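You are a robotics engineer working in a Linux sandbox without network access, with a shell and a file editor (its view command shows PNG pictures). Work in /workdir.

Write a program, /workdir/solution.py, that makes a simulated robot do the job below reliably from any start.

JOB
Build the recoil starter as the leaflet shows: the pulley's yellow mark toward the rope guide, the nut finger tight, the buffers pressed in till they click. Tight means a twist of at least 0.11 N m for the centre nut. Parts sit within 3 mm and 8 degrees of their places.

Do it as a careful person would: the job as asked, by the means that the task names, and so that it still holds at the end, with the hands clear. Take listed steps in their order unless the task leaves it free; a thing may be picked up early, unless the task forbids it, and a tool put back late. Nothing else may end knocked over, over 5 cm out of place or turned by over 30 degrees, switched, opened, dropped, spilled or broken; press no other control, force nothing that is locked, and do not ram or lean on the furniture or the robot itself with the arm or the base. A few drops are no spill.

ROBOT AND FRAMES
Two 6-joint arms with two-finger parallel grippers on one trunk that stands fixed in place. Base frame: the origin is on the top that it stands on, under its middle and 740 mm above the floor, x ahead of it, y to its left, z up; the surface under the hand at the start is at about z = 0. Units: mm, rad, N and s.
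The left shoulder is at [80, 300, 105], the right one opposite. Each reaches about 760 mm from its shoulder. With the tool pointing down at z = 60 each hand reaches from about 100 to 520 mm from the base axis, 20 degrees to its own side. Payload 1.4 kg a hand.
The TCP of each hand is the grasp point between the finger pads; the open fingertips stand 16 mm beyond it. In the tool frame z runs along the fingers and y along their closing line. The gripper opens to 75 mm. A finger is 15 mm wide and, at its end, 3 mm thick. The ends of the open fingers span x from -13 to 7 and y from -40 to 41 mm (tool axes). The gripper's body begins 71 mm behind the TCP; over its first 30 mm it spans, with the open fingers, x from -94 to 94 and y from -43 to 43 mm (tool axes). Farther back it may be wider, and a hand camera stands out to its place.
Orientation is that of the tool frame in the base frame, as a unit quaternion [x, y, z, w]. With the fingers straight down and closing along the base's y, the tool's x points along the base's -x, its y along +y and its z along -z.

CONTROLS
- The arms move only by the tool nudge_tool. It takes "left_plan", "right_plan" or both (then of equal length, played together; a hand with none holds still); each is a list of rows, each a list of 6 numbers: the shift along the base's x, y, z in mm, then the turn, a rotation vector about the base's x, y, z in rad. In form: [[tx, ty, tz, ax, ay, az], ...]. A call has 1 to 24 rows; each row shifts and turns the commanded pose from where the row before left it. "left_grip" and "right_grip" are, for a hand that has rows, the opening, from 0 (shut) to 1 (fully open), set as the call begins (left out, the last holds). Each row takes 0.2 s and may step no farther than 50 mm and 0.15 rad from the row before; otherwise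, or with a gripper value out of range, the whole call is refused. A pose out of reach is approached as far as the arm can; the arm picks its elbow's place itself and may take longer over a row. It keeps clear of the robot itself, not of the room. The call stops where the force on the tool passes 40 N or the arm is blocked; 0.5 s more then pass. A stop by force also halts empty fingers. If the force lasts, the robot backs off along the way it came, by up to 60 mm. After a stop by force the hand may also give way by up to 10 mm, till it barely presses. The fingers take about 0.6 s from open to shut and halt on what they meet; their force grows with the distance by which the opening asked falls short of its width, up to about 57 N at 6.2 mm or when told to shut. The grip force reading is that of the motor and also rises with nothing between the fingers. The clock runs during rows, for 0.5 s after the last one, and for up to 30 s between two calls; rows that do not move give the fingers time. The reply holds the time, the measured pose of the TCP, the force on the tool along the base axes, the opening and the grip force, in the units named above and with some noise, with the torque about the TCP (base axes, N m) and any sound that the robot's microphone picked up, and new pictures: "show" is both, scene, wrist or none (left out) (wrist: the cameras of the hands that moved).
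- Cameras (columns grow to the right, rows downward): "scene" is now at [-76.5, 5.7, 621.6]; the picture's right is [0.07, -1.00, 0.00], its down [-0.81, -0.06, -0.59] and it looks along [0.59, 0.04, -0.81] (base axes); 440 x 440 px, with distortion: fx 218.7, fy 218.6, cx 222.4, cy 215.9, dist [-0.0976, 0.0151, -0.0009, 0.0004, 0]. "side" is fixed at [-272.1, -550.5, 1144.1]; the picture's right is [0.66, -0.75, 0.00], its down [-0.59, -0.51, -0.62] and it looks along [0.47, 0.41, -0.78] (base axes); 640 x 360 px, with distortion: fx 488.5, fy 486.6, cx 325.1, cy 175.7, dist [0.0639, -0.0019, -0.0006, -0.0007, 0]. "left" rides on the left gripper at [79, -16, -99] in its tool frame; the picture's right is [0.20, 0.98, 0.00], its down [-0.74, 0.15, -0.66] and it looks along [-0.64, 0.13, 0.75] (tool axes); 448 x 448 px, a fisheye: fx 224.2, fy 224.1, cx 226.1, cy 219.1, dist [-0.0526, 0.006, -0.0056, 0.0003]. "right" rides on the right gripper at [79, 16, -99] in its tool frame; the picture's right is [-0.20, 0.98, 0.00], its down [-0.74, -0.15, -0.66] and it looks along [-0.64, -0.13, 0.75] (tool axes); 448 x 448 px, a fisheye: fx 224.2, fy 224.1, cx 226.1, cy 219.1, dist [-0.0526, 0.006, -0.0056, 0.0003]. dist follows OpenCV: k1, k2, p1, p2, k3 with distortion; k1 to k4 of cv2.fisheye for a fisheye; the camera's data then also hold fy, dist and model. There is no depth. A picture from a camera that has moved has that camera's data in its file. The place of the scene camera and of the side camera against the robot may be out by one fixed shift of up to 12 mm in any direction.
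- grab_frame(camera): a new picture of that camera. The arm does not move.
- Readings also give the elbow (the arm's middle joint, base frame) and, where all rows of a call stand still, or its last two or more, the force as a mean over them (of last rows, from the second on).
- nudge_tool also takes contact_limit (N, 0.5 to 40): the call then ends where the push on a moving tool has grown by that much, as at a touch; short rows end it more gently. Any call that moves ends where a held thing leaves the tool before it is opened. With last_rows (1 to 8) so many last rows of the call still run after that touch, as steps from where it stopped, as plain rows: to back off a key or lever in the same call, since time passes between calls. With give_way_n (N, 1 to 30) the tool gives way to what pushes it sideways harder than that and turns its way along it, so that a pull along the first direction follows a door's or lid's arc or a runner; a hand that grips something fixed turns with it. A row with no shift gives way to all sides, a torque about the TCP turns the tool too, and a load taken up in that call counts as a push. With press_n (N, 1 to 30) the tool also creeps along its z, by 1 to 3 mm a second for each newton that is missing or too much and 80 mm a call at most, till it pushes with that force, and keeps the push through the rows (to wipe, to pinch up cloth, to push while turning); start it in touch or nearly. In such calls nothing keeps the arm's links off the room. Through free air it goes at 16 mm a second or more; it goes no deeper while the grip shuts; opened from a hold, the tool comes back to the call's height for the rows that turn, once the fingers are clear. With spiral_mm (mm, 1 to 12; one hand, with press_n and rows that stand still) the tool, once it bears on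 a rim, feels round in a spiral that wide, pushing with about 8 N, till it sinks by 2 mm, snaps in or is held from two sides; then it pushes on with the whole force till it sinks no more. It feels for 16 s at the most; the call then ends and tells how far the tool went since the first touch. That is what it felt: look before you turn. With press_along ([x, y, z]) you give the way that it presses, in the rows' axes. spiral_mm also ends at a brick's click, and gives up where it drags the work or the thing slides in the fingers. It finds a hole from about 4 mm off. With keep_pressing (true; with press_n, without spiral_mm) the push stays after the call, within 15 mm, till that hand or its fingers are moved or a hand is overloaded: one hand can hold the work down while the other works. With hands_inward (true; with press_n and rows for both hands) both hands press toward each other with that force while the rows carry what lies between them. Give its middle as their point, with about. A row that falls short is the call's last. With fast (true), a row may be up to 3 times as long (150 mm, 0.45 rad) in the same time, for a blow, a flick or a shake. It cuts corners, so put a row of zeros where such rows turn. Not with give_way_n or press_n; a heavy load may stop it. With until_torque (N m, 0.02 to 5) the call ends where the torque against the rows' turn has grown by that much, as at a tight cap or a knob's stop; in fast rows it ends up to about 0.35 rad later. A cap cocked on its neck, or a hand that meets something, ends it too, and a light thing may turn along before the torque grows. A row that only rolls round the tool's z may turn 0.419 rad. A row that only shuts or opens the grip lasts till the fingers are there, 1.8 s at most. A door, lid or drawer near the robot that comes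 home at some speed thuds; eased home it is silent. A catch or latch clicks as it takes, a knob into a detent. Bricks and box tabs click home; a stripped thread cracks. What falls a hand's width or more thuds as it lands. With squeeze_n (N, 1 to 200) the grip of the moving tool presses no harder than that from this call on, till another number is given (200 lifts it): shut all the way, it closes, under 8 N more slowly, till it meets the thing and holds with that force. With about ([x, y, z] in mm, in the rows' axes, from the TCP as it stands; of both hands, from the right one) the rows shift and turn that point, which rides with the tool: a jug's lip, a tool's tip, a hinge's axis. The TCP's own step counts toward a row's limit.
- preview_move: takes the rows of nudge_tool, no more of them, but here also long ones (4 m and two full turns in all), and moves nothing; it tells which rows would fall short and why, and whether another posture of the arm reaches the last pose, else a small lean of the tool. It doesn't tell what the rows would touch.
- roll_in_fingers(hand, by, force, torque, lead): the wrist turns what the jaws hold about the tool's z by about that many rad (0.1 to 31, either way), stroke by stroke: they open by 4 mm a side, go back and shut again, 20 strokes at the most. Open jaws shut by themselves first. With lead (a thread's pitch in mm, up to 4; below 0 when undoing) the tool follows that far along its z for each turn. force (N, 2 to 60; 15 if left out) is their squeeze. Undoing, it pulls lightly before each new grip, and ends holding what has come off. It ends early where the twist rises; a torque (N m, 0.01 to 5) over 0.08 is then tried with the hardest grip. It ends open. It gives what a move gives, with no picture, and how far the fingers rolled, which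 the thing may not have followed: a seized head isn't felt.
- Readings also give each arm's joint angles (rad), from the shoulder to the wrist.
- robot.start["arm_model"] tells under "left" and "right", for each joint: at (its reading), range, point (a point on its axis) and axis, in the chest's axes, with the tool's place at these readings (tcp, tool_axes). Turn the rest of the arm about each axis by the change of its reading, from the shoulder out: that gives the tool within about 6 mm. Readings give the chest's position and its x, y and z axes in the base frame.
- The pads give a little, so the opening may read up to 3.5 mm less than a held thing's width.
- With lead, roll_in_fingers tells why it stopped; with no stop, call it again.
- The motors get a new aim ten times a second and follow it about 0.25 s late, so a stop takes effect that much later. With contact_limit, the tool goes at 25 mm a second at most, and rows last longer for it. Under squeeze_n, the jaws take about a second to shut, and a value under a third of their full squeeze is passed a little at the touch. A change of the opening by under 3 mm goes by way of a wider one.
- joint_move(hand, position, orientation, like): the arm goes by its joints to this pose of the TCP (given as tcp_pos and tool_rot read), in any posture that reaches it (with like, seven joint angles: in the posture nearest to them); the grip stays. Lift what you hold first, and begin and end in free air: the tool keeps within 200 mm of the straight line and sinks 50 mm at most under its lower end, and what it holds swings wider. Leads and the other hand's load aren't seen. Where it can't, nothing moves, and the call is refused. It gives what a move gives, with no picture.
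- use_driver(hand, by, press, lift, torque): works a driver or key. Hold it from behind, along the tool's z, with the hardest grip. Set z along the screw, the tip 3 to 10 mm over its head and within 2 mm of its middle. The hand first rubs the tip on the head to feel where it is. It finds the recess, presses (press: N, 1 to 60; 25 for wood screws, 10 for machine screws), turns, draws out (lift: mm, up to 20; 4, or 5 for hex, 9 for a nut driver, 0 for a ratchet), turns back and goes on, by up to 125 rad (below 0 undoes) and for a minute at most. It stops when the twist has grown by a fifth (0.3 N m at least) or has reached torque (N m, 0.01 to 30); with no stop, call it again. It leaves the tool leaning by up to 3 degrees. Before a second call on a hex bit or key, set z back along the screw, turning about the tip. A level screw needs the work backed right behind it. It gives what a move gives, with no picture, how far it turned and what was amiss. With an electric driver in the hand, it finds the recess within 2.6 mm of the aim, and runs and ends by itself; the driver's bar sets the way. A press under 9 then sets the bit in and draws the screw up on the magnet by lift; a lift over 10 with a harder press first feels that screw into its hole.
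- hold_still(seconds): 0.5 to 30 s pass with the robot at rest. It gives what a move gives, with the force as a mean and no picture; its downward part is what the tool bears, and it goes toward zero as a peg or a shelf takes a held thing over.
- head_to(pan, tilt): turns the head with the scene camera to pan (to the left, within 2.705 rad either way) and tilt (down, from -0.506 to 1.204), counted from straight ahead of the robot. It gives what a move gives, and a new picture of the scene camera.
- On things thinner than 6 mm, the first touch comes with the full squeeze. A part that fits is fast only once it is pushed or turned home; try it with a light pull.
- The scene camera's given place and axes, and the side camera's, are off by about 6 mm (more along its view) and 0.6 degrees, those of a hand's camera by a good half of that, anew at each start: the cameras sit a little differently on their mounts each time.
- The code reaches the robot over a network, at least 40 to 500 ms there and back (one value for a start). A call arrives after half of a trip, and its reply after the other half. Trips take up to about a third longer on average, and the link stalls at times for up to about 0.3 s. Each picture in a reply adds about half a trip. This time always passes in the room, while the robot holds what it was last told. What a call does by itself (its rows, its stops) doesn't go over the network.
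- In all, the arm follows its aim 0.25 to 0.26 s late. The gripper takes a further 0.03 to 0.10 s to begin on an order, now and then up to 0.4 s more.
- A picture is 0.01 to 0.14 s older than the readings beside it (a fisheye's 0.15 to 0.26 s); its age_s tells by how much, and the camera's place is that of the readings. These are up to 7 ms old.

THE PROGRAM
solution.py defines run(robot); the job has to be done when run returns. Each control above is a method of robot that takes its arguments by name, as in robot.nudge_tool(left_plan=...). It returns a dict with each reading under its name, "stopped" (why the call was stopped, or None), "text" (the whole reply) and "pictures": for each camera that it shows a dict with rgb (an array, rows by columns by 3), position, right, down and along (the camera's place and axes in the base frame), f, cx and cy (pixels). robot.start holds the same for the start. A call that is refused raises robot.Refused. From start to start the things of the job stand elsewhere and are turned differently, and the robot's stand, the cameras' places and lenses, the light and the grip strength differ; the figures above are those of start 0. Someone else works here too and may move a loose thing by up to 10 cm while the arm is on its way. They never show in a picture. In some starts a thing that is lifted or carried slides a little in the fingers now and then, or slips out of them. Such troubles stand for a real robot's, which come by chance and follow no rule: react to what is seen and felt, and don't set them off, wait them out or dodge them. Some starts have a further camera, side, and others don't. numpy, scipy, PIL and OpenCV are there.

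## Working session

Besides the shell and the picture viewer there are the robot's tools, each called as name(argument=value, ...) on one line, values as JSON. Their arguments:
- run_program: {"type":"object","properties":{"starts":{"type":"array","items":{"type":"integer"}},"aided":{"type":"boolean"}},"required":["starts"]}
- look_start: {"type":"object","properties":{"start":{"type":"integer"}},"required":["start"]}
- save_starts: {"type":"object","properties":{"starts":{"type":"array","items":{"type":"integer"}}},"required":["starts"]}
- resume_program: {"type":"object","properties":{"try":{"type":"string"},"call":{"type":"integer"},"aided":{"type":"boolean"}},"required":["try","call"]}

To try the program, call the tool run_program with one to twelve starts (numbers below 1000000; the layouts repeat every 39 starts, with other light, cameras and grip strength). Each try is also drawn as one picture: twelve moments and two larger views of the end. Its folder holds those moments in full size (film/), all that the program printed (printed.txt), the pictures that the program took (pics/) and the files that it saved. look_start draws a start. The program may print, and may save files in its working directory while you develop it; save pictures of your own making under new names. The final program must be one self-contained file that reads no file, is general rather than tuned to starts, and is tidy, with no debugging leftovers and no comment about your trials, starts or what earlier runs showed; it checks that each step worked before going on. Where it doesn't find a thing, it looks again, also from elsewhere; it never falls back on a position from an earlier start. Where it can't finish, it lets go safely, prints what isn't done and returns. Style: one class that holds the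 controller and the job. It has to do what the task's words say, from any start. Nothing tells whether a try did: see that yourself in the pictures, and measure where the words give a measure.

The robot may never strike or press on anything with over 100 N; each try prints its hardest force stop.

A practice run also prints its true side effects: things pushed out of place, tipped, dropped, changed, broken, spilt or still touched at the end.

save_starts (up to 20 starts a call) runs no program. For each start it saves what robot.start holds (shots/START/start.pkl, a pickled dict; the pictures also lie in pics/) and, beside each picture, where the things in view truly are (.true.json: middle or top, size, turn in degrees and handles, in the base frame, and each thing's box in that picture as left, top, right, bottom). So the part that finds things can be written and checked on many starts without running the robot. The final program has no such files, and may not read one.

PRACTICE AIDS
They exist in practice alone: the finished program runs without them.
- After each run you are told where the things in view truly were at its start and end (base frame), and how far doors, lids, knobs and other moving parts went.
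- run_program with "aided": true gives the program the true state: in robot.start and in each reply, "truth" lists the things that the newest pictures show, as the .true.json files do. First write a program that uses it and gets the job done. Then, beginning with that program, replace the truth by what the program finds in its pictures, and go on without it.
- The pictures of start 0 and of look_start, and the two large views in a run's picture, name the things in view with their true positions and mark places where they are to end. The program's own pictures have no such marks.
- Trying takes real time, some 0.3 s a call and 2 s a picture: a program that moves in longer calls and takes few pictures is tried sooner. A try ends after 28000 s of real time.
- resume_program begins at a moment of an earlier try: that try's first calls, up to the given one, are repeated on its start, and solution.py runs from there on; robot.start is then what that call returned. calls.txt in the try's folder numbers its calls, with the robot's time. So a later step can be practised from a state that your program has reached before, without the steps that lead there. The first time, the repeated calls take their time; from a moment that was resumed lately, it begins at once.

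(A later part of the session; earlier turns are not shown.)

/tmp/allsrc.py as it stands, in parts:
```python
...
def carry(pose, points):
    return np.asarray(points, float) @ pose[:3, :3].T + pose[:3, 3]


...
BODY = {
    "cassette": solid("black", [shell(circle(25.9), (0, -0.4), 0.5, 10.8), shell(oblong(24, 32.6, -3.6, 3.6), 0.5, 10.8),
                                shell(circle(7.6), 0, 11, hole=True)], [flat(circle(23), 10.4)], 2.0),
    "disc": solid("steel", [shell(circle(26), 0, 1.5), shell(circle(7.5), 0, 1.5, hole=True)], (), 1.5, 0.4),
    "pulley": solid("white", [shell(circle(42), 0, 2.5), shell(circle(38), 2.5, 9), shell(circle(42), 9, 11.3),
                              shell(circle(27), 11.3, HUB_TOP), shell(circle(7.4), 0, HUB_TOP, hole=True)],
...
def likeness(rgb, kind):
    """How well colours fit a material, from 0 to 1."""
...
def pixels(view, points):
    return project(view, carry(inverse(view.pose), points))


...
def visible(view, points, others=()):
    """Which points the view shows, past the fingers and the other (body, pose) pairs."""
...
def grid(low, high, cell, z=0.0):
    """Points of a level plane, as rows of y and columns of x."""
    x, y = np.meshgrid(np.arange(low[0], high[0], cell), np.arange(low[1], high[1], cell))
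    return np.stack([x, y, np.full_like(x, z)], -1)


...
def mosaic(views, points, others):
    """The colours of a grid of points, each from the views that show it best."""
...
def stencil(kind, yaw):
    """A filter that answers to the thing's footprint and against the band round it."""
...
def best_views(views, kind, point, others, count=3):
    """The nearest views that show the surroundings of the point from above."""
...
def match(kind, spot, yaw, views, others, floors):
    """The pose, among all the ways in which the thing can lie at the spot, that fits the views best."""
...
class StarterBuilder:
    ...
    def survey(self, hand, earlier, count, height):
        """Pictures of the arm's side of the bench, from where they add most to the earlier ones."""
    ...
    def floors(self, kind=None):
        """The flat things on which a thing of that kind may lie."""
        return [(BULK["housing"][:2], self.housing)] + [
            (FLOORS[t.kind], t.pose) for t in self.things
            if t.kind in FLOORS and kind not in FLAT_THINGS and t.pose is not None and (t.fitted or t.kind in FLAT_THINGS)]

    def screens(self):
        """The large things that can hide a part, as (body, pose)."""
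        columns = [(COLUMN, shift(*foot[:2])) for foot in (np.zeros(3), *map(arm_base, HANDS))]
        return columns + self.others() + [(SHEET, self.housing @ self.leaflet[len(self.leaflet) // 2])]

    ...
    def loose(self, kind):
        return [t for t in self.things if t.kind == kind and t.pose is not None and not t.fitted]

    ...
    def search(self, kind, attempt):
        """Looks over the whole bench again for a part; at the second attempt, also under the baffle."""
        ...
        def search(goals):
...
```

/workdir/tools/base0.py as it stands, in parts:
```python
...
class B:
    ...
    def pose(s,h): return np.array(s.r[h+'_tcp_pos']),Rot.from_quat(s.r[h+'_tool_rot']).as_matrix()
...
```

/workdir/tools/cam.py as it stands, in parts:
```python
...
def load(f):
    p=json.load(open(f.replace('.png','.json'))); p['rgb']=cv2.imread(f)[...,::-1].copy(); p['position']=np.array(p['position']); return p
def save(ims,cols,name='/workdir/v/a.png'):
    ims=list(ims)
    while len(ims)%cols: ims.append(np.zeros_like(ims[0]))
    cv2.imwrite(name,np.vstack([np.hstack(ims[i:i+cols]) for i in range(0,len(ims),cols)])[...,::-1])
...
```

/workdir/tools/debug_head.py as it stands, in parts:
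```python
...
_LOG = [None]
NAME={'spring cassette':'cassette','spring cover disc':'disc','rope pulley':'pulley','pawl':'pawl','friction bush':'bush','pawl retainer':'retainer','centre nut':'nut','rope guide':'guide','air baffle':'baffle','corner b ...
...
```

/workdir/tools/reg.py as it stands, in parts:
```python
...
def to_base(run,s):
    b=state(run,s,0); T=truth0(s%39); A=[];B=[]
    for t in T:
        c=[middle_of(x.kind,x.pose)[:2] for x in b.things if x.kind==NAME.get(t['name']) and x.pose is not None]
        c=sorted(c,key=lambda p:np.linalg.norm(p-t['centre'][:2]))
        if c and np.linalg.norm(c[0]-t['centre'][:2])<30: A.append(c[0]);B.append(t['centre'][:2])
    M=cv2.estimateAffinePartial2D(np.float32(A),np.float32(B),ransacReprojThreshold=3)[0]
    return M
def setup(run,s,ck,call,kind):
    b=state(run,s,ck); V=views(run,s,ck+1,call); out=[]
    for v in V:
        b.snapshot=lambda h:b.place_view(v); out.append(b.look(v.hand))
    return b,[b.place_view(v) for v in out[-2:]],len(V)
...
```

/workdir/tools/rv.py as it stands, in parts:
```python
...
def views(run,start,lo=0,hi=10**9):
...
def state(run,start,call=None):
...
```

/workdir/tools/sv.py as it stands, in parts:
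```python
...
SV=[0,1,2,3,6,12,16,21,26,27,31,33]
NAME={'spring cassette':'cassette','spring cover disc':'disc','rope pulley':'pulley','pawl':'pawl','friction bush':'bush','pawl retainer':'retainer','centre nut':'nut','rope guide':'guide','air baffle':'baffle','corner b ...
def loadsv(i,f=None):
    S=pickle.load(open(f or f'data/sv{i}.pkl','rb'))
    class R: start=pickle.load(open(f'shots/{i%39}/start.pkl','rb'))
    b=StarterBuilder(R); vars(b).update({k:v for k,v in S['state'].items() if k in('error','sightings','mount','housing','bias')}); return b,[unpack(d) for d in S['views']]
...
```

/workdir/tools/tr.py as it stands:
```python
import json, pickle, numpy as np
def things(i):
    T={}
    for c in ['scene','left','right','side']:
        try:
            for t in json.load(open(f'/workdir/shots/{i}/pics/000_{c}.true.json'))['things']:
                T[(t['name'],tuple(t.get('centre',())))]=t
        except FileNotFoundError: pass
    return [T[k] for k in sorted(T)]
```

```bash
cd /workdir; sed -i 's/lambda h:b.place_view/lambda h,p=0:b.place_view/' tools/reg.py; cat > /tmp/n.py <<'E'
from rv import *
from sv import loadsv
from tr import things
from reg import to_base
import dev; dev._LOG[0]=open('v/log2.txt','w')
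top=[]
def crop(v,p,half,n=250):
    c=pixels(v,p); k=n/2/half
    im=cv2.warpAffine(v.rgb,np.array([[k,0,n/2-k*c[0]],[0,k,n/2-k*c[1]]]),(n,n),flags=cv2.INTER_CUBIC); return np.ascontiguousarray((255*(im/255.)**0.75).astype(np.uint8))
for s,c in((0,673),(0,683),(1,1147)):
    v=views(40,s,c-3,c+3)[0]; top.append(crop(v,carry(v.tool,16*Z),45))
top.append(crop(views(40,0,724,724)[0],np.array([343,2,44]),45)); top.append(crop(views(40,13,692,692)[0],np.array([246,55,41]),45)); top.append(crop(views(40,21,703,703)[0],np.array([374,-530,5]),45))
rows=[]
for s in (0,12,13,21,27,31):
    b,V=loadsv(s,f'runs/040_start{s}/survey.pkl'); t=[t for v in V for t in v.truth if t['name']=='centre nut']
    M=cv2.invertAffineTransform(to_base(40,s)); c=np.array(t[0]['centre']); c[:2]=M@np.r_[c[:2],1]; P=grid(c-50,c+50,0.4,7.0)[:250,:250]; m=mosaic(V,P,b.screens())
    P2=grid(c-50,c+50,2.0,7.0); m2=mosaic(V,P2,b.screens()); L=likeness(m2,BODY['nut'].colour); A=cv2.filter2D(L,-1,stencil('nut',0.0))
    ch=best_views(V,'nut',c,b.screens()); b0=state(40,s,0)
    print(s,c,t[0]['tilt'],'peak %.2f'%A[18:32,18:32].max(),[int(np.linalg.norm(v.pose[:3,3]-c)) for v in ch],'match %.2f'%match('nut',c*[1,1,0],0,ch,b.screens(),b0.floors()).score,[(x.pose[:3,3].round(),round(x.score,2)) for x in b0.loose('nut')])
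    rows.append(np.vstack([np.uint8(m.clip(0,255)),np.repeat(np.uint8(cv2.resize(L,(250,250),interpolation=0)*255)[...,None],3,2)]))
Image.fromarray(np.vstack([np.hstack(top),np.hstack(rows)])).save('v/a.png')
E
./py /tmp/n.py
```

```text
0 [ 390.04 -327.45    6.  ] 0 peak 0.89 [271, 277, 315] match 0.68 [(array([ 390., -326.,   -0.]), np.float64(0.68))]
12 [129.27   7.43   7.  ] 90 peak 0.67 [224, 250, 244] match 0.49 [(array([131.,   1.,   6.]), np.float64(0.49))]
13 [ 129.07 -203.21    6.  ] 0 peak 0.96 [297, 330, 371] match 0.44 [(array([ 135., -205.,    5.]), np.float64(0.43))]
21 [ 212.11 -217.87    7.  ] 90 peak 0.84 [327, 332, 335] match 0.42 [(array([ 206., -219.,    6.]), np.float64(0.42))]
27 [ 391.75 -154.07   17.  ] 55 peak 0.45 [276, 287, 272] match 0.45 [(array([ 103., -275.,    4.]), np.float64(0.33))]
31 [ 343.77 -258.34    8.  ] 24 peak 0.52 [277, 279, 298] match 0.27 [(array([ 432., -439.,    7.]), np.float64(0.37))]
```

View /workdir/v/a.png

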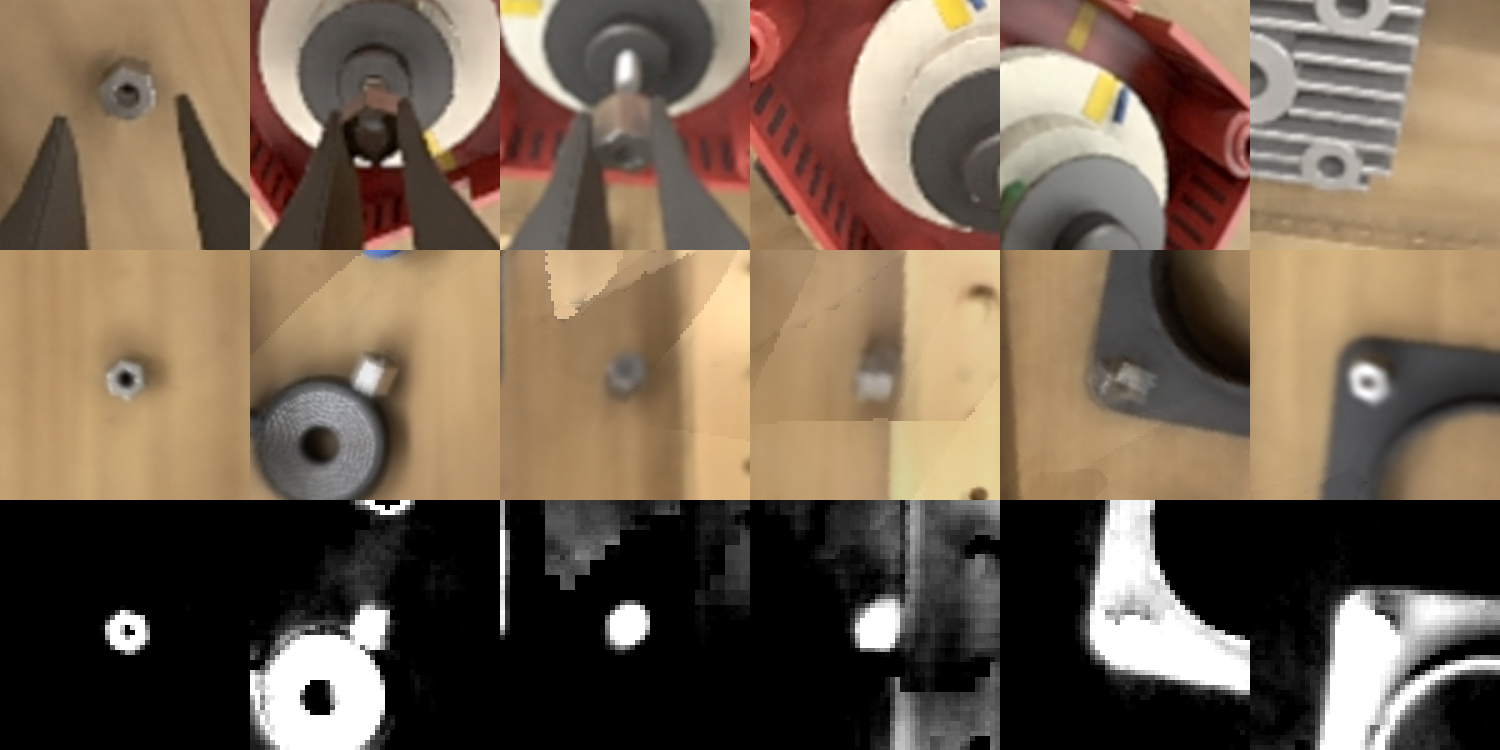

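```bash
cd /workdir; cat > tools/ih.py <<'E'
# ./py tools/ih.py RUN : in-hand fits against the truth
from reg import *
for run in map(int,sys.argv[1:]):
  for d in sorted(glob.glob('/workdir/runs/%03d_start*'%run)):
    s=int(d.split('start')[-1]); kind=None; f=open(d+'/views.pkl','rb'); V={}
    while True:
        try: v=pickle.load(f); V[v['call']]=v
        except EOFError: break
    for l in open(d+'/log.txt'):
        m=re.match(r'\[c(\d+) p\d+ t\d+\] +(plan|in hand) (\S+) (.*)',l)
        if m and m[2]=='plan': kind=m[3]
        elif m:
            st=np.array(re.search(r'\[(.*)\]',m[4])[1].split(),float); v=V[int(m[1])]
            if np.linalg.norm(st[:3])>1.8 or np.linalg.norm(st[3:])>6:
                T=sorted([t for t in v['truth'] or [] if NAME.get(t['name'])==kind],key=lambda t:np.linalg.norm(v['tool'][:3,3]-t['centre']))[:1]
                print(run,s,m[1],kind,m[3],st.round(1),'true tilt',[t['tilt'] for t in T],'dz %.1f'%(carry(v['tool'],16*Z)[2]-T[0]['centre'][2]) if T else '')
E
./py tools/ih.py 40; F="] pulley\|lower\|CK\|] housing"; W=200 ./lg 40 3 105 | grep -v "$F" | head -7;  W=200 ./lg 40 1 400 | grep -v "$F\|vetoed\|plan" | head -24; grep -h "left the" runs/040*/raw.txt | cut -c1-150 | sort | uniq -c
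```

```text
40 0 683 nut 0.31 [  3.5   0.2   3.7   0.3 -21.2   0.3] true tilt [0] dz -1.9
40 1 169 cassette 0.41 [-1.5 -0.1  2.2 -0.3 -0.6 -0. ] true tilt [0] dz -0.6
40 1 229 disc 0.66 [ 0.8 -0.1 -3.7 -0.3  1.   0.2] true tilt [1] dz -8.3
40 1 283 pulley 0.58 [-1.6 -0.1 -1.  -0.1  0.3 -0.5] true tilt [1] dz 1.5
40 1 756 pawl 0.59 [-0.7  0.2 -1.   0.2 10.7  1.5] true tilt [90] dz -3.3
40 1 1365 baffle 0.55 [-3.8 -0.1 -0.5 -0.2 -0.2  3.9] true tilt [1] dz -3.1
40 12 336 pulley 0.56 [-1.9 -0.3 -0.5 -0.1 -0.1 -0.1] true tilt [1] dz -0.8
40 12 387 pawl 0.52 [-2.9 -0.  -1.8  0.1  4.3 -1. ] true tilt [91] dz -4.5
40 12 425 pawl 0.61 [-2.6 -0.1 -1.  -0.2  1.4  0.2] true tilt [2] dz 5.3
40 13 275 pulley 0.59 [ 0.   0.  -2.6  0.2 -0.1 -0.6] true tilt [1] dz -1.3
40 13 334 pawl 0.45 [-2.4 -0.  -1.7 -0.   3.3  0.4] true tilt [86] dz -1.5
40 24 358 pawl 0.47 [-1.  -0.1 -1.4 -0.4  6.7 -0.9] true tilt [90] dz -2.9
40 27 319 pawl 0.49 [-2.5 -0.1 -1.5 -0.   0.8 -0. ] true tilt [90] dz -2.9
40 27 450 pawl 0.52 [-0.6 -0.4  3.1 -0.3  3.3  1.5] true tilt [4] dz 7.7
40 3 216 disc 0.51 [-2.   0.2 -1.2  0.  -1.3 -0.1] true tilt [0] dz -7.1
40 31 964 nut 0.22 [ 0.6  0.2  1.9 -0.2 17.3 -0.3] true tilt [91] dz -1.4
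40 31 979 nut 0.20 [-4.8  0.  -3.7  0.  -1.6  0. ] true tilt [75] dz -2.4
40 7 420 pawl 0.24 [-1.6 -0.1 -1.8  0.   1.7 -0.3] true tilt [90] dz -2.0
[c108] located cassette 0.65 [310.1 648.61 6.32] tilt 0.50 [([291,648,6],-3,0)]
[c108] misfit cassette [-51.94 309.26 -21.57 -0.3 0.46 87.63]
[c108] plan cassette 3.40 [('l',0,'b',8,[0,0,-72],64),('l',1,'s',8,[0,0,-110],64)]
[c114] hover 0.64 175 [-0.27 0.15 0.2 0.03 -0.13 -0.4 ]
[c120] gripped 50.20 31.50 [ 0.31 0.87 -0.9 0.27 0.25 0.18]
[c123] TROUBLE the cassette has slipped
[c144] located cassette 0.65 [296.05 624.86 6.16] tilt 0.19 [([277,624,6],-5,0)]
[c434] hover 0.60 95 [ 0.71 0.38 -0.02 -0. 0.01 0.4 ]
[c438] gripped 15.10 30.50 [-0.59 0.26 0.77 -0.26 -0.23 0.42]
[c439] TROUBLE the pawl has slipped
[c450] located pawl 0.67 [ 124.13 -205.83 3.76] tilt 89.83 [([121,-201,4],-93,90),([136,-118,4],92,90)]
[c450] misfit pawl [-220.87 -28.83 -54.41 -63.97 -71.3 60.66]
[c481] hover 0.67 95 [ 0.49 0.84 -0.01 -0.04 0.05 0.02]
[c485] gripped 0.00 0.10 [ 0.01 0.49 0. -0.31 0.1 -0.31]
[c487] TROUBLE the fingers have missed the pawl
[c513] located pawl 0.59 [ 123.2 -206.16 4.78] tilt 89.65 [([119,-201,4],-85,90),([136,-118,4],92,90)]
[c513] misfit pawl [-221.02 -29.22 -53.44 -59.57 -76.25 65.91]
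[c557] hover 0.49 92 [ 0.28 1.61 -0.08 0.03 -0. -0.08]
[c562] gripped 0.00 24.40 [ 0.4 0.02 0.38 0.01 -0.05 -0.09]
[c564] TROUBLE the fingers have missed the pawl
[c566] TROUBLE no pawl is to be found
[c568] TROUBLE no pawl is to be found
[c582] located pawl 0.59 [ 139.27 -121.38 5.21] tilt 92.83 [([106,-202,4],-71,90),([136,-118,4],92,90)]
[c582] misfit pawl [-204.36 31.77 -52.77 64.27 76.95 65.35]
[c592] hover 0.65 89 [ 1.26 0.64 -0.02 0.03 0.06 -3.14]
[c597] gripped 8.00 34.30 [ 0.43 0.07 -0.42 0.12 0.27 -0.12]
[c603] in hand 0.53 60 [-1.17 0.69 -0.6 -0.19 0.4 0.86] gap 7.90
[c622] located pawl 0.57 [282.84 -86.51 23.24] tilt 89.80 [([106,-202,4],-71,90),([278,-81,22],-124,90)]
[c622] misfit pawl [-65.29 55.55 -34.94 56.2 -92.61 -99.71]
[c628] hover 0.71 73 [-0.52 -0.71 0.74 -0.02 0.04 0.13]
[c632] gripped 23.80 33.80 [ 0.25 -0.13 -0.21 -0. 0.06 -0.23]
      1 stopped in row 1 (left hand): the held thing left the tool; the commanded pose is now the measured one
      1 stopped in row 5 (right hand): the held thing left the tool; the commanded pose is now the measured one
      1 stopped in row 8 (left hand): the held thing left the tool; the commanded pose is now the measured one
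```

```bash
cd /workdir; F="] pulley\|lower\|CK\|] housing"; W=140 ./lg 40 1 1390 | grep -v "$F\|misfit\|in hand\|hover"; W=200 ./lg 40 1 330 | grep -v "$F" | sed -n '3,26p' | cut -c1-130 | grep -v vetoed; W=150 ./lg 40 10 | tail -7; ./rw 40 10 right 70 79 | cut -c1-200
```

```text
[c1395] located buffer 0.74 [464.77 -92.69 10.03] tilt 4.17 [([507,-191,11],-135,0),([460,-87,11],-54,0),([221,-236,11],-9,0),([116,-496,11]
[c1395] plan buffer 3.30 [('r',0,'b',2,[0,0,-92],31),('r',3,'s',2,[0,0,87],31)]
[c1405] gripped 17.60 33.10 [ 0.09 -0.97 0.95 -0.06 0.33 -0.02]
[c1420] insert buffer 0.00 0.00 -3.30
[c1420] pressed -3.30 1
[c1432] located buffer 0.68 [ 292.26 -113.06 55.63] tilt 0.19 [([507,-191,11],-135,0),([288,-108,56],150,0),([221,-236,11],-9,0),([116,-496,
[c1441] located buffer 0.70 [ 224.6 -240.13 10.39] tilt 4.08 [([507,-191,11],-135,0),([288,-108,56],150,0),([221,-236,11],-9,0),([116,-496,1
[c1441] plan buffer 3.30 [('r',0,'b',2,[0,0,69],31),('r',3,'s',2,[0,0,-56],31)]
[c1451] gripped 17.90 33.40 [ 0.24 0.33 0.8 -0.67 0.6 -0.41]
[c1464] insert buffer 0.00 0.00 -1.38
[c1464] pressed -1.38 1
[c1476] located buffer 0.76 [ 291.64 -216.59 55.24] tilt 0.13 [([507,-191,11],-135,0),([288,-108,56],150,0),([288,-212,56],-157,0),([116,-49
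[c1485] located buffer 0.76 [ 291.92 -112.96 55.95] tilt 0.32 [([507,-191,11],-135,0),([288,-108,56],150,0),([288,-212,56],-157,0),([116,-49
[c1485] plan buffer 3.30 [('r',0,'b',2,[0,0,90],31),('r',1,'s',2,[0,0,-97],31)]
[c1496] gripped 17.50 32.20 [ 0.68 0.12 -0.3 -0.32 0.39 -0.4 ]
[c1510] insert buffer 0.00 0.00 -1.17
[c1510] pressed -1.17 1
[c1521] located buffer 0.80 [ 395.76 -216.8 54.71] tilt 0.32 [([507,-191,11],-135,0),([392,-212,56],-78,0),([288,-212,56],-157,0),([116,-496
[c1529] located buffer 0.80 [ 512.26 -198.14 9.75] tilt 6.00 [([507,-191,11],-135,0),([392,-212,56],-78,0),([288,-212,56],-157,0),([116,-496
[c1529] plan buffer 3.30 [('r',0,'b',2,[0,0,105],31),('r',1,'s',2,[0,0,99],31)]
[c1539] gripped 17.60 32.60 [ 0.16 0.41 -0.19 -0.37 0.35 -0.4 ]
[c1551] insert buffer 0.00 0.00 -1.58
[c1551] pressed -1.58 1
[c1563] located buffer 0.67 [ 396.7 -113.88 55.36] tilt 0.06 [([392,-108,56],-124,0),([392,-212,56],-78,0),([288,-212,56],-157,0),([116,-496
[c1565] END [('shim board',False),('parts board',False)] cpu 736.11
[c334] plan pawl 10.40 [('r',0,'b',2,[-14,-6,24],20),('r',44,'l',2,[-14,-6,22],20),('r',44,'l',17,[2,-50,-77],36.5),('r',1,'s',17,
[c344] plan pawl 10.70 [('r',0,'b',3,[11,11,45],20),('r',44,'l',3,[13,7,29],20),('r',44,'l',17,[2,-50,-77],36.5),('r',1,'s',17,[-1
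[c354] plan pawl 15.40 [('r',0,'b',44,[0,0,56],34),('r',186,'b',44,[0,0,17],34),('r',186,'b',0,[0,0,-9],20),('r',43,'l',0,[0,0,17]
[c362] plan pawl 15.40 [('r',0,'b',79,[0,0,-54],34),('r',175,'b',79,[0,0,-90],34),('r',175,'b',0,[0,0,17],20),('r',43,'l',0,[0,0,1
[c372] plan pawl 15.50 [('r',0,'b',49,[0,0,82],34),('r',185,'b',49,[0,0,17],34),('r',185,'b',0,[0,0,-34],20),('r',43,'l',0,[0,0,17
[c380] plan pawl 15.50 [('r',0,'b',74,[0,0,-79],34),('r',176,'b',74,[0,0,-90],34),('r',176,'b',0,[0,0,43],20),('r',43,'l',0,[0,0,1
[c390] plan pawl 16.30 [('r',0,'b',78,[-14,11,-37],34),('r',175,'b',78,[-4,18,-78],34),('r',175,'b',0,[0,0,17],20),('r',43,'l',0,[
[c400] plan pawl 16.30 [('r',0,'b',43,[-14,-12,39],34),('r',183,'b',43,[-11,14,-51],34),('r',183,'b',0,[0,0,-89],20),('r',43,'l',0
[c410] plan pawl 16.40 [('r',0,'b',73,[-11,15,-54],34),('r',176,'b',73,[-4,18,-78],34),('r',176,'b',0,[0,0,43],20),('r',43,'l',0,[
[c420] plan pawl 16.40 [('r',0,'b',48,[-10,-15,56],34),('r',185,'b',48,[-17,-5,14],34),('r',185,'b',0,[0,0,-34],20),('r',43,'l',0,
[c428] plan pawl 16.50 [('r',0,'b',23,[-17,7,-22],34),('r',186,'b',23,[-4,18,-78],34),('r',186,'b',0,[0,0,-9],20),('r',43,'l',0,[0
[c434] hover 0.60 95 [ 0.71 0.38 -0.02 -0. 0.01 0.4 ]
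[c438] gripped 15.10 30.50 [-0.59 0.26 0.77 -0.26 -0.23 0.42]
[c439] TROUBLE the pawl has slipped
[c41] mount left 0.77 [-3.3 0.79 -1.47 0.04 -0.01 0.02]
[c41] calibrated left [0.49 0.48 0.5 0.44 0.49 0.51 0.47] [0.75 1.23 0.54 0.76 0.61 0.37 1.14] [ 0. -0.03 0.13 2. 0.37 -2.38 0. 0. 0.02 -0.04 0. 0. -1
[c72] mount right 0.74 [-4.21 -1.29 4.91 0.1 0.03 -0.06]
[c72] calibrated right [0.36 0.42 0.49 0.4 0.38 0.4 0.44] [6.01 1.79 1.09 1.81 1.24 1.97 1.72] [-0.15 0.19 0.5 9.81 -2.65 -1.87 0.04 -0. -0.08 0.02 31
[c79] END [('cassette',False),('disc',False),('pulley',False),('pawl',False),('pawl',False),('bush',False),('retainer',False),('nut',False),('guide',F
70 {'plan': ([47.34,-6.2,-12.71,-0.46,0.06,1.24],14),'grip': 1.0} tcp_pos: [263.8,179.7,149.2] wrist_force: [1.6,4.5,1.7] torque: [0.12,-0.02,0.04] finger_gap: 75.0 grip_force: 0.1 right joints allow 
71 {'plan': ([0.0,0.0,0.0,0.0,0.0,0.0],6)} tcp_pos: [263.6,179.1,148.1] wrist_force: [-0.2,0.6,0.0] mean force: [0.03,0.66,0.0] torque: [0.08,-0.05,-0.01] finger_gap: 75.0 grip_force: 0.1 right joints
72 grab_frame {'camera': 'right'} taken
73 preview_move {'plan': ([-263.57,-257.75,42.95,0.32,1.05,-3.02],23)} every row is in reach
74 {'plan': ([-210.38,-235.74,33.56,0.23,0.63,-1.91],24),'grip': 1.0} tcp_pos: [51.5,-67.1,179.6] wrist_force: [-0.6,1.4,1.2] torque: [-0.02,-0.03,-0.02] finger_gap: 75.0 grip_force: 0.0 right joints 
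75 {'plan': ([-53.19,-22.01,9.39,0.08,0.42,-1.11],11),'grip': 1.0} tcp_pos: [-1.6,-87.5,189.3] wrist_force: [-0.2,0.6,0.7] torque: [-0.01,0.02,0.03] finger_gap: 75.0 grip_force: 0.0 right joints allow
76 {'plan': ([0.0,0.0,0.0,0.0,0.0,0.0],3),'grip': 1.0} tcp_pos: [-1.3,-87.6,189.3] wrist_force: [0.1,-0.9,0.4] mean force: [0.21,0.25,-0.23] torque: [0.02,0.01,-0.03] finger_gap: 75.0 grip_force: 0.1 
77 {'plan': ([0.17,-0.31,24.88,-0.0,-0.0,-0.0],4)} tcp_pos: [-1.2,-88.9,213.9] wrist_force: [0.2,0.0,-0.5] torque: [-0.03,-0.02,0.02] finger_gap: 75.0 grip_force: 0.1 right joints allow a turn about t
78 preview_move {'plan': ([114.48,-362.6,-36.6,-0.57,-0.11,-0.93],22)} every row is in reach
79 {'plan': ([114.48,-362.6,-36.6,-0.57,-0.11,-0.93],23)} tcp_pos: [108.9,-452.8,176.6] wrist_force: [-1.7,-0.3,0.2] torque: [-0.03,-0.02,0.01] finger_gap: 75.0 grip_force: 0.0 right joints allow a tu
```

```bash
cd /workdir; grep -h clutter runs/040_start12/log.txt | cut -c1-120; cat > /tmp/n2.py <<'E'
from reg import *
def crop(v,p,half,n=150):
    c=pixels(v,p); k=n/2/half
    im=cv2.warpAffine(v.rgb,np.array([[k,0,n/2-k*c[0]],[0,k,n/2-k*c[1]]]),(n,n),flags=cv2.INTER_CUBIC); return np.ascontiguousarray((255*(im/255.)**0.75).astype(np.uint8))
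ims=[]
for r,s in [(40,0),(40,1),(40,12),(40,13),(40,21),(40,27),(40,31),(34,21)]:
    M=cv2.invertAffineTransform(to_base(r,s)); L=[]; bar=None
    for v in views(r,s):
        for t in v.truth or []:
            if t['name']=='cylinder barrel' and s==12 and t['centre']!=bar: bar=t['centre']; print(v.call,bar)
            if t['name']=='centre nut':
                c=np.array(t['centre']); c[:2]=M@np.r_[c[:2],1]; d=np.linalg.norm(v.pose[:3,3]-c)
                if visible(v,c[None])[0] and v.call>80: L.append((d,v,c,t['tilt']))
    for d,v,c,ti in sorted(sorted(L,key=lambda l:l[0])[:6],key=lambda l:l[1].call):
        im=crop(v,c,20*224/d); cv2.putText(im,'%d c%d d%d t%d'%(s,v.call,d,ti),(2,11),0,0.4,(255,255,0)); ims.append(im)
while len(ims)%12: ims.append(0*ims[0])
Image.fromarray(np.vstack([np.hstack(ims[i:i+12]) for i in range(0,len(ims),12)])).save('v/a.png')
E
./py /tmp/n2.py
```

```text
[c137 p30 t197] clutter [172.65 637.91] [190.52  68.47] 0.00
[c137 p30 t197] clutter [ 12.49 -13.52] [59.4 59.4] 1.00
[c137 p30 t197] clutter [ 48.1  312.19] [29.7  33.94] 1.00
[c137 p30 t197] clutter [-152.02 -354.98] [21.21 25.46] 0.00
[c137 p30 t197] clutter [ 61.8  277.77] [25.46 16.97] 1.00
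13 [205.0, -428.0, 30.0]
833 [238.0, -444.0, 30.0]
842 [268.0, -424.0, 40.0]
851 [225.0, -441.0, 30.0]
856 [197.0, -440.0, 30.0]
860 [107.0, -487.0, 30.0]
878 [72.0, -488.0, 30.0]
883 [71.0, -488.0, 30.0]
958 [95.0, -499.0, 30.0]
```

View /workdir/v/a.png

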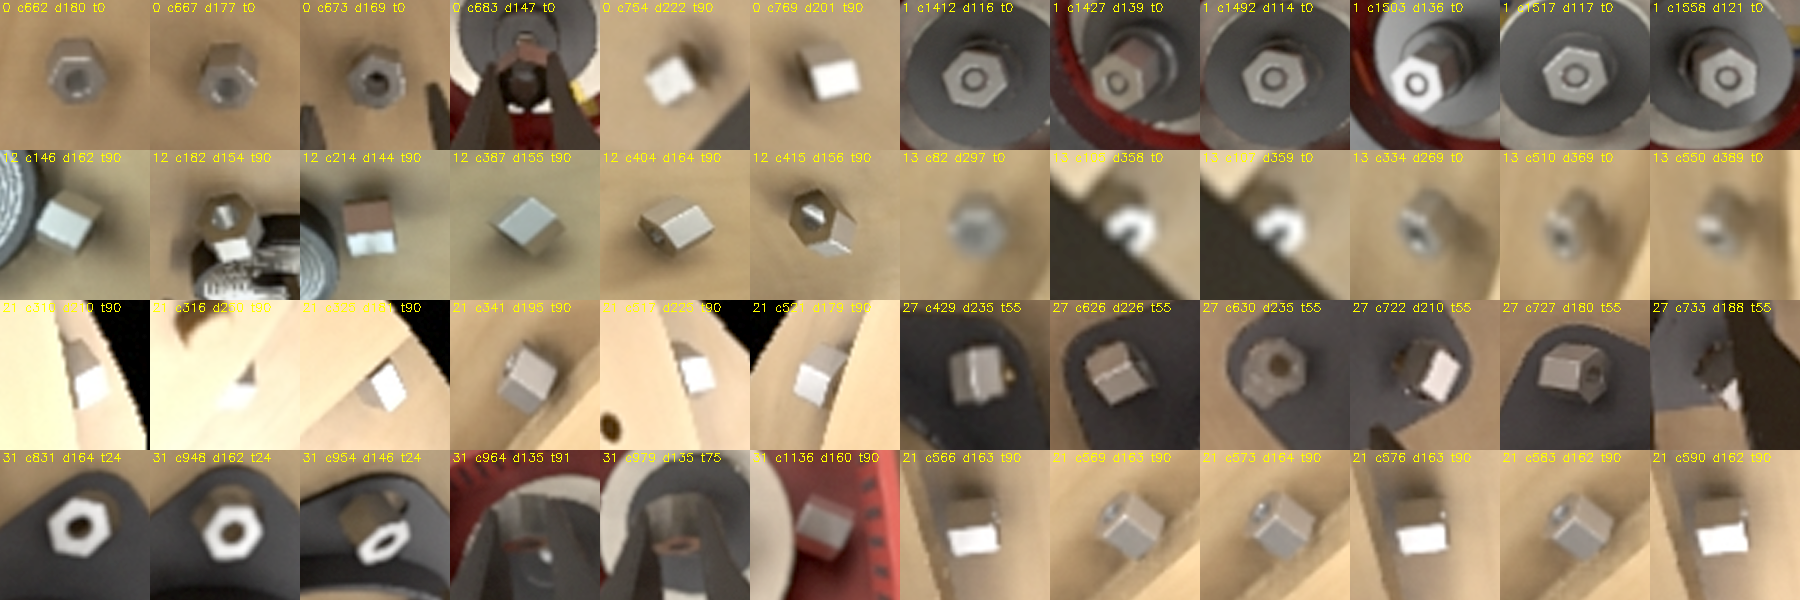

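```bash
cd /workdir && ls && wc -l src/*.py && ls runs | tail -15 && nproc && free -g
```

```text
build
data
feas
lg
mains
pics
py
runs
rw
shots
sm
solution.py
src
start0
tools
v
   200 src/a_geometry.py
   128 src/b_solids.py
   102 src/c_parts.py
   265 src/d_vision.py
   128 src/e_room.py
   174 src/f_finding.py
   109 src/g_grasps.py
   464 src/m_control.py
   383 src/n_handling.py
   146 src/p_job.py
     2 src/z_main.py
  2101 total
038_start4
039_start4
039_start5
040_start0
040_start1
040_start10
040_start12
040_start13
040_start16
040_start21
040_start24
040_start27
040_start3
040_start31
040_start7
2
               total        used        free      shared  buff/cache   available
Mem:               3           0           3           0           0           3
Swap:              0           0           0
```

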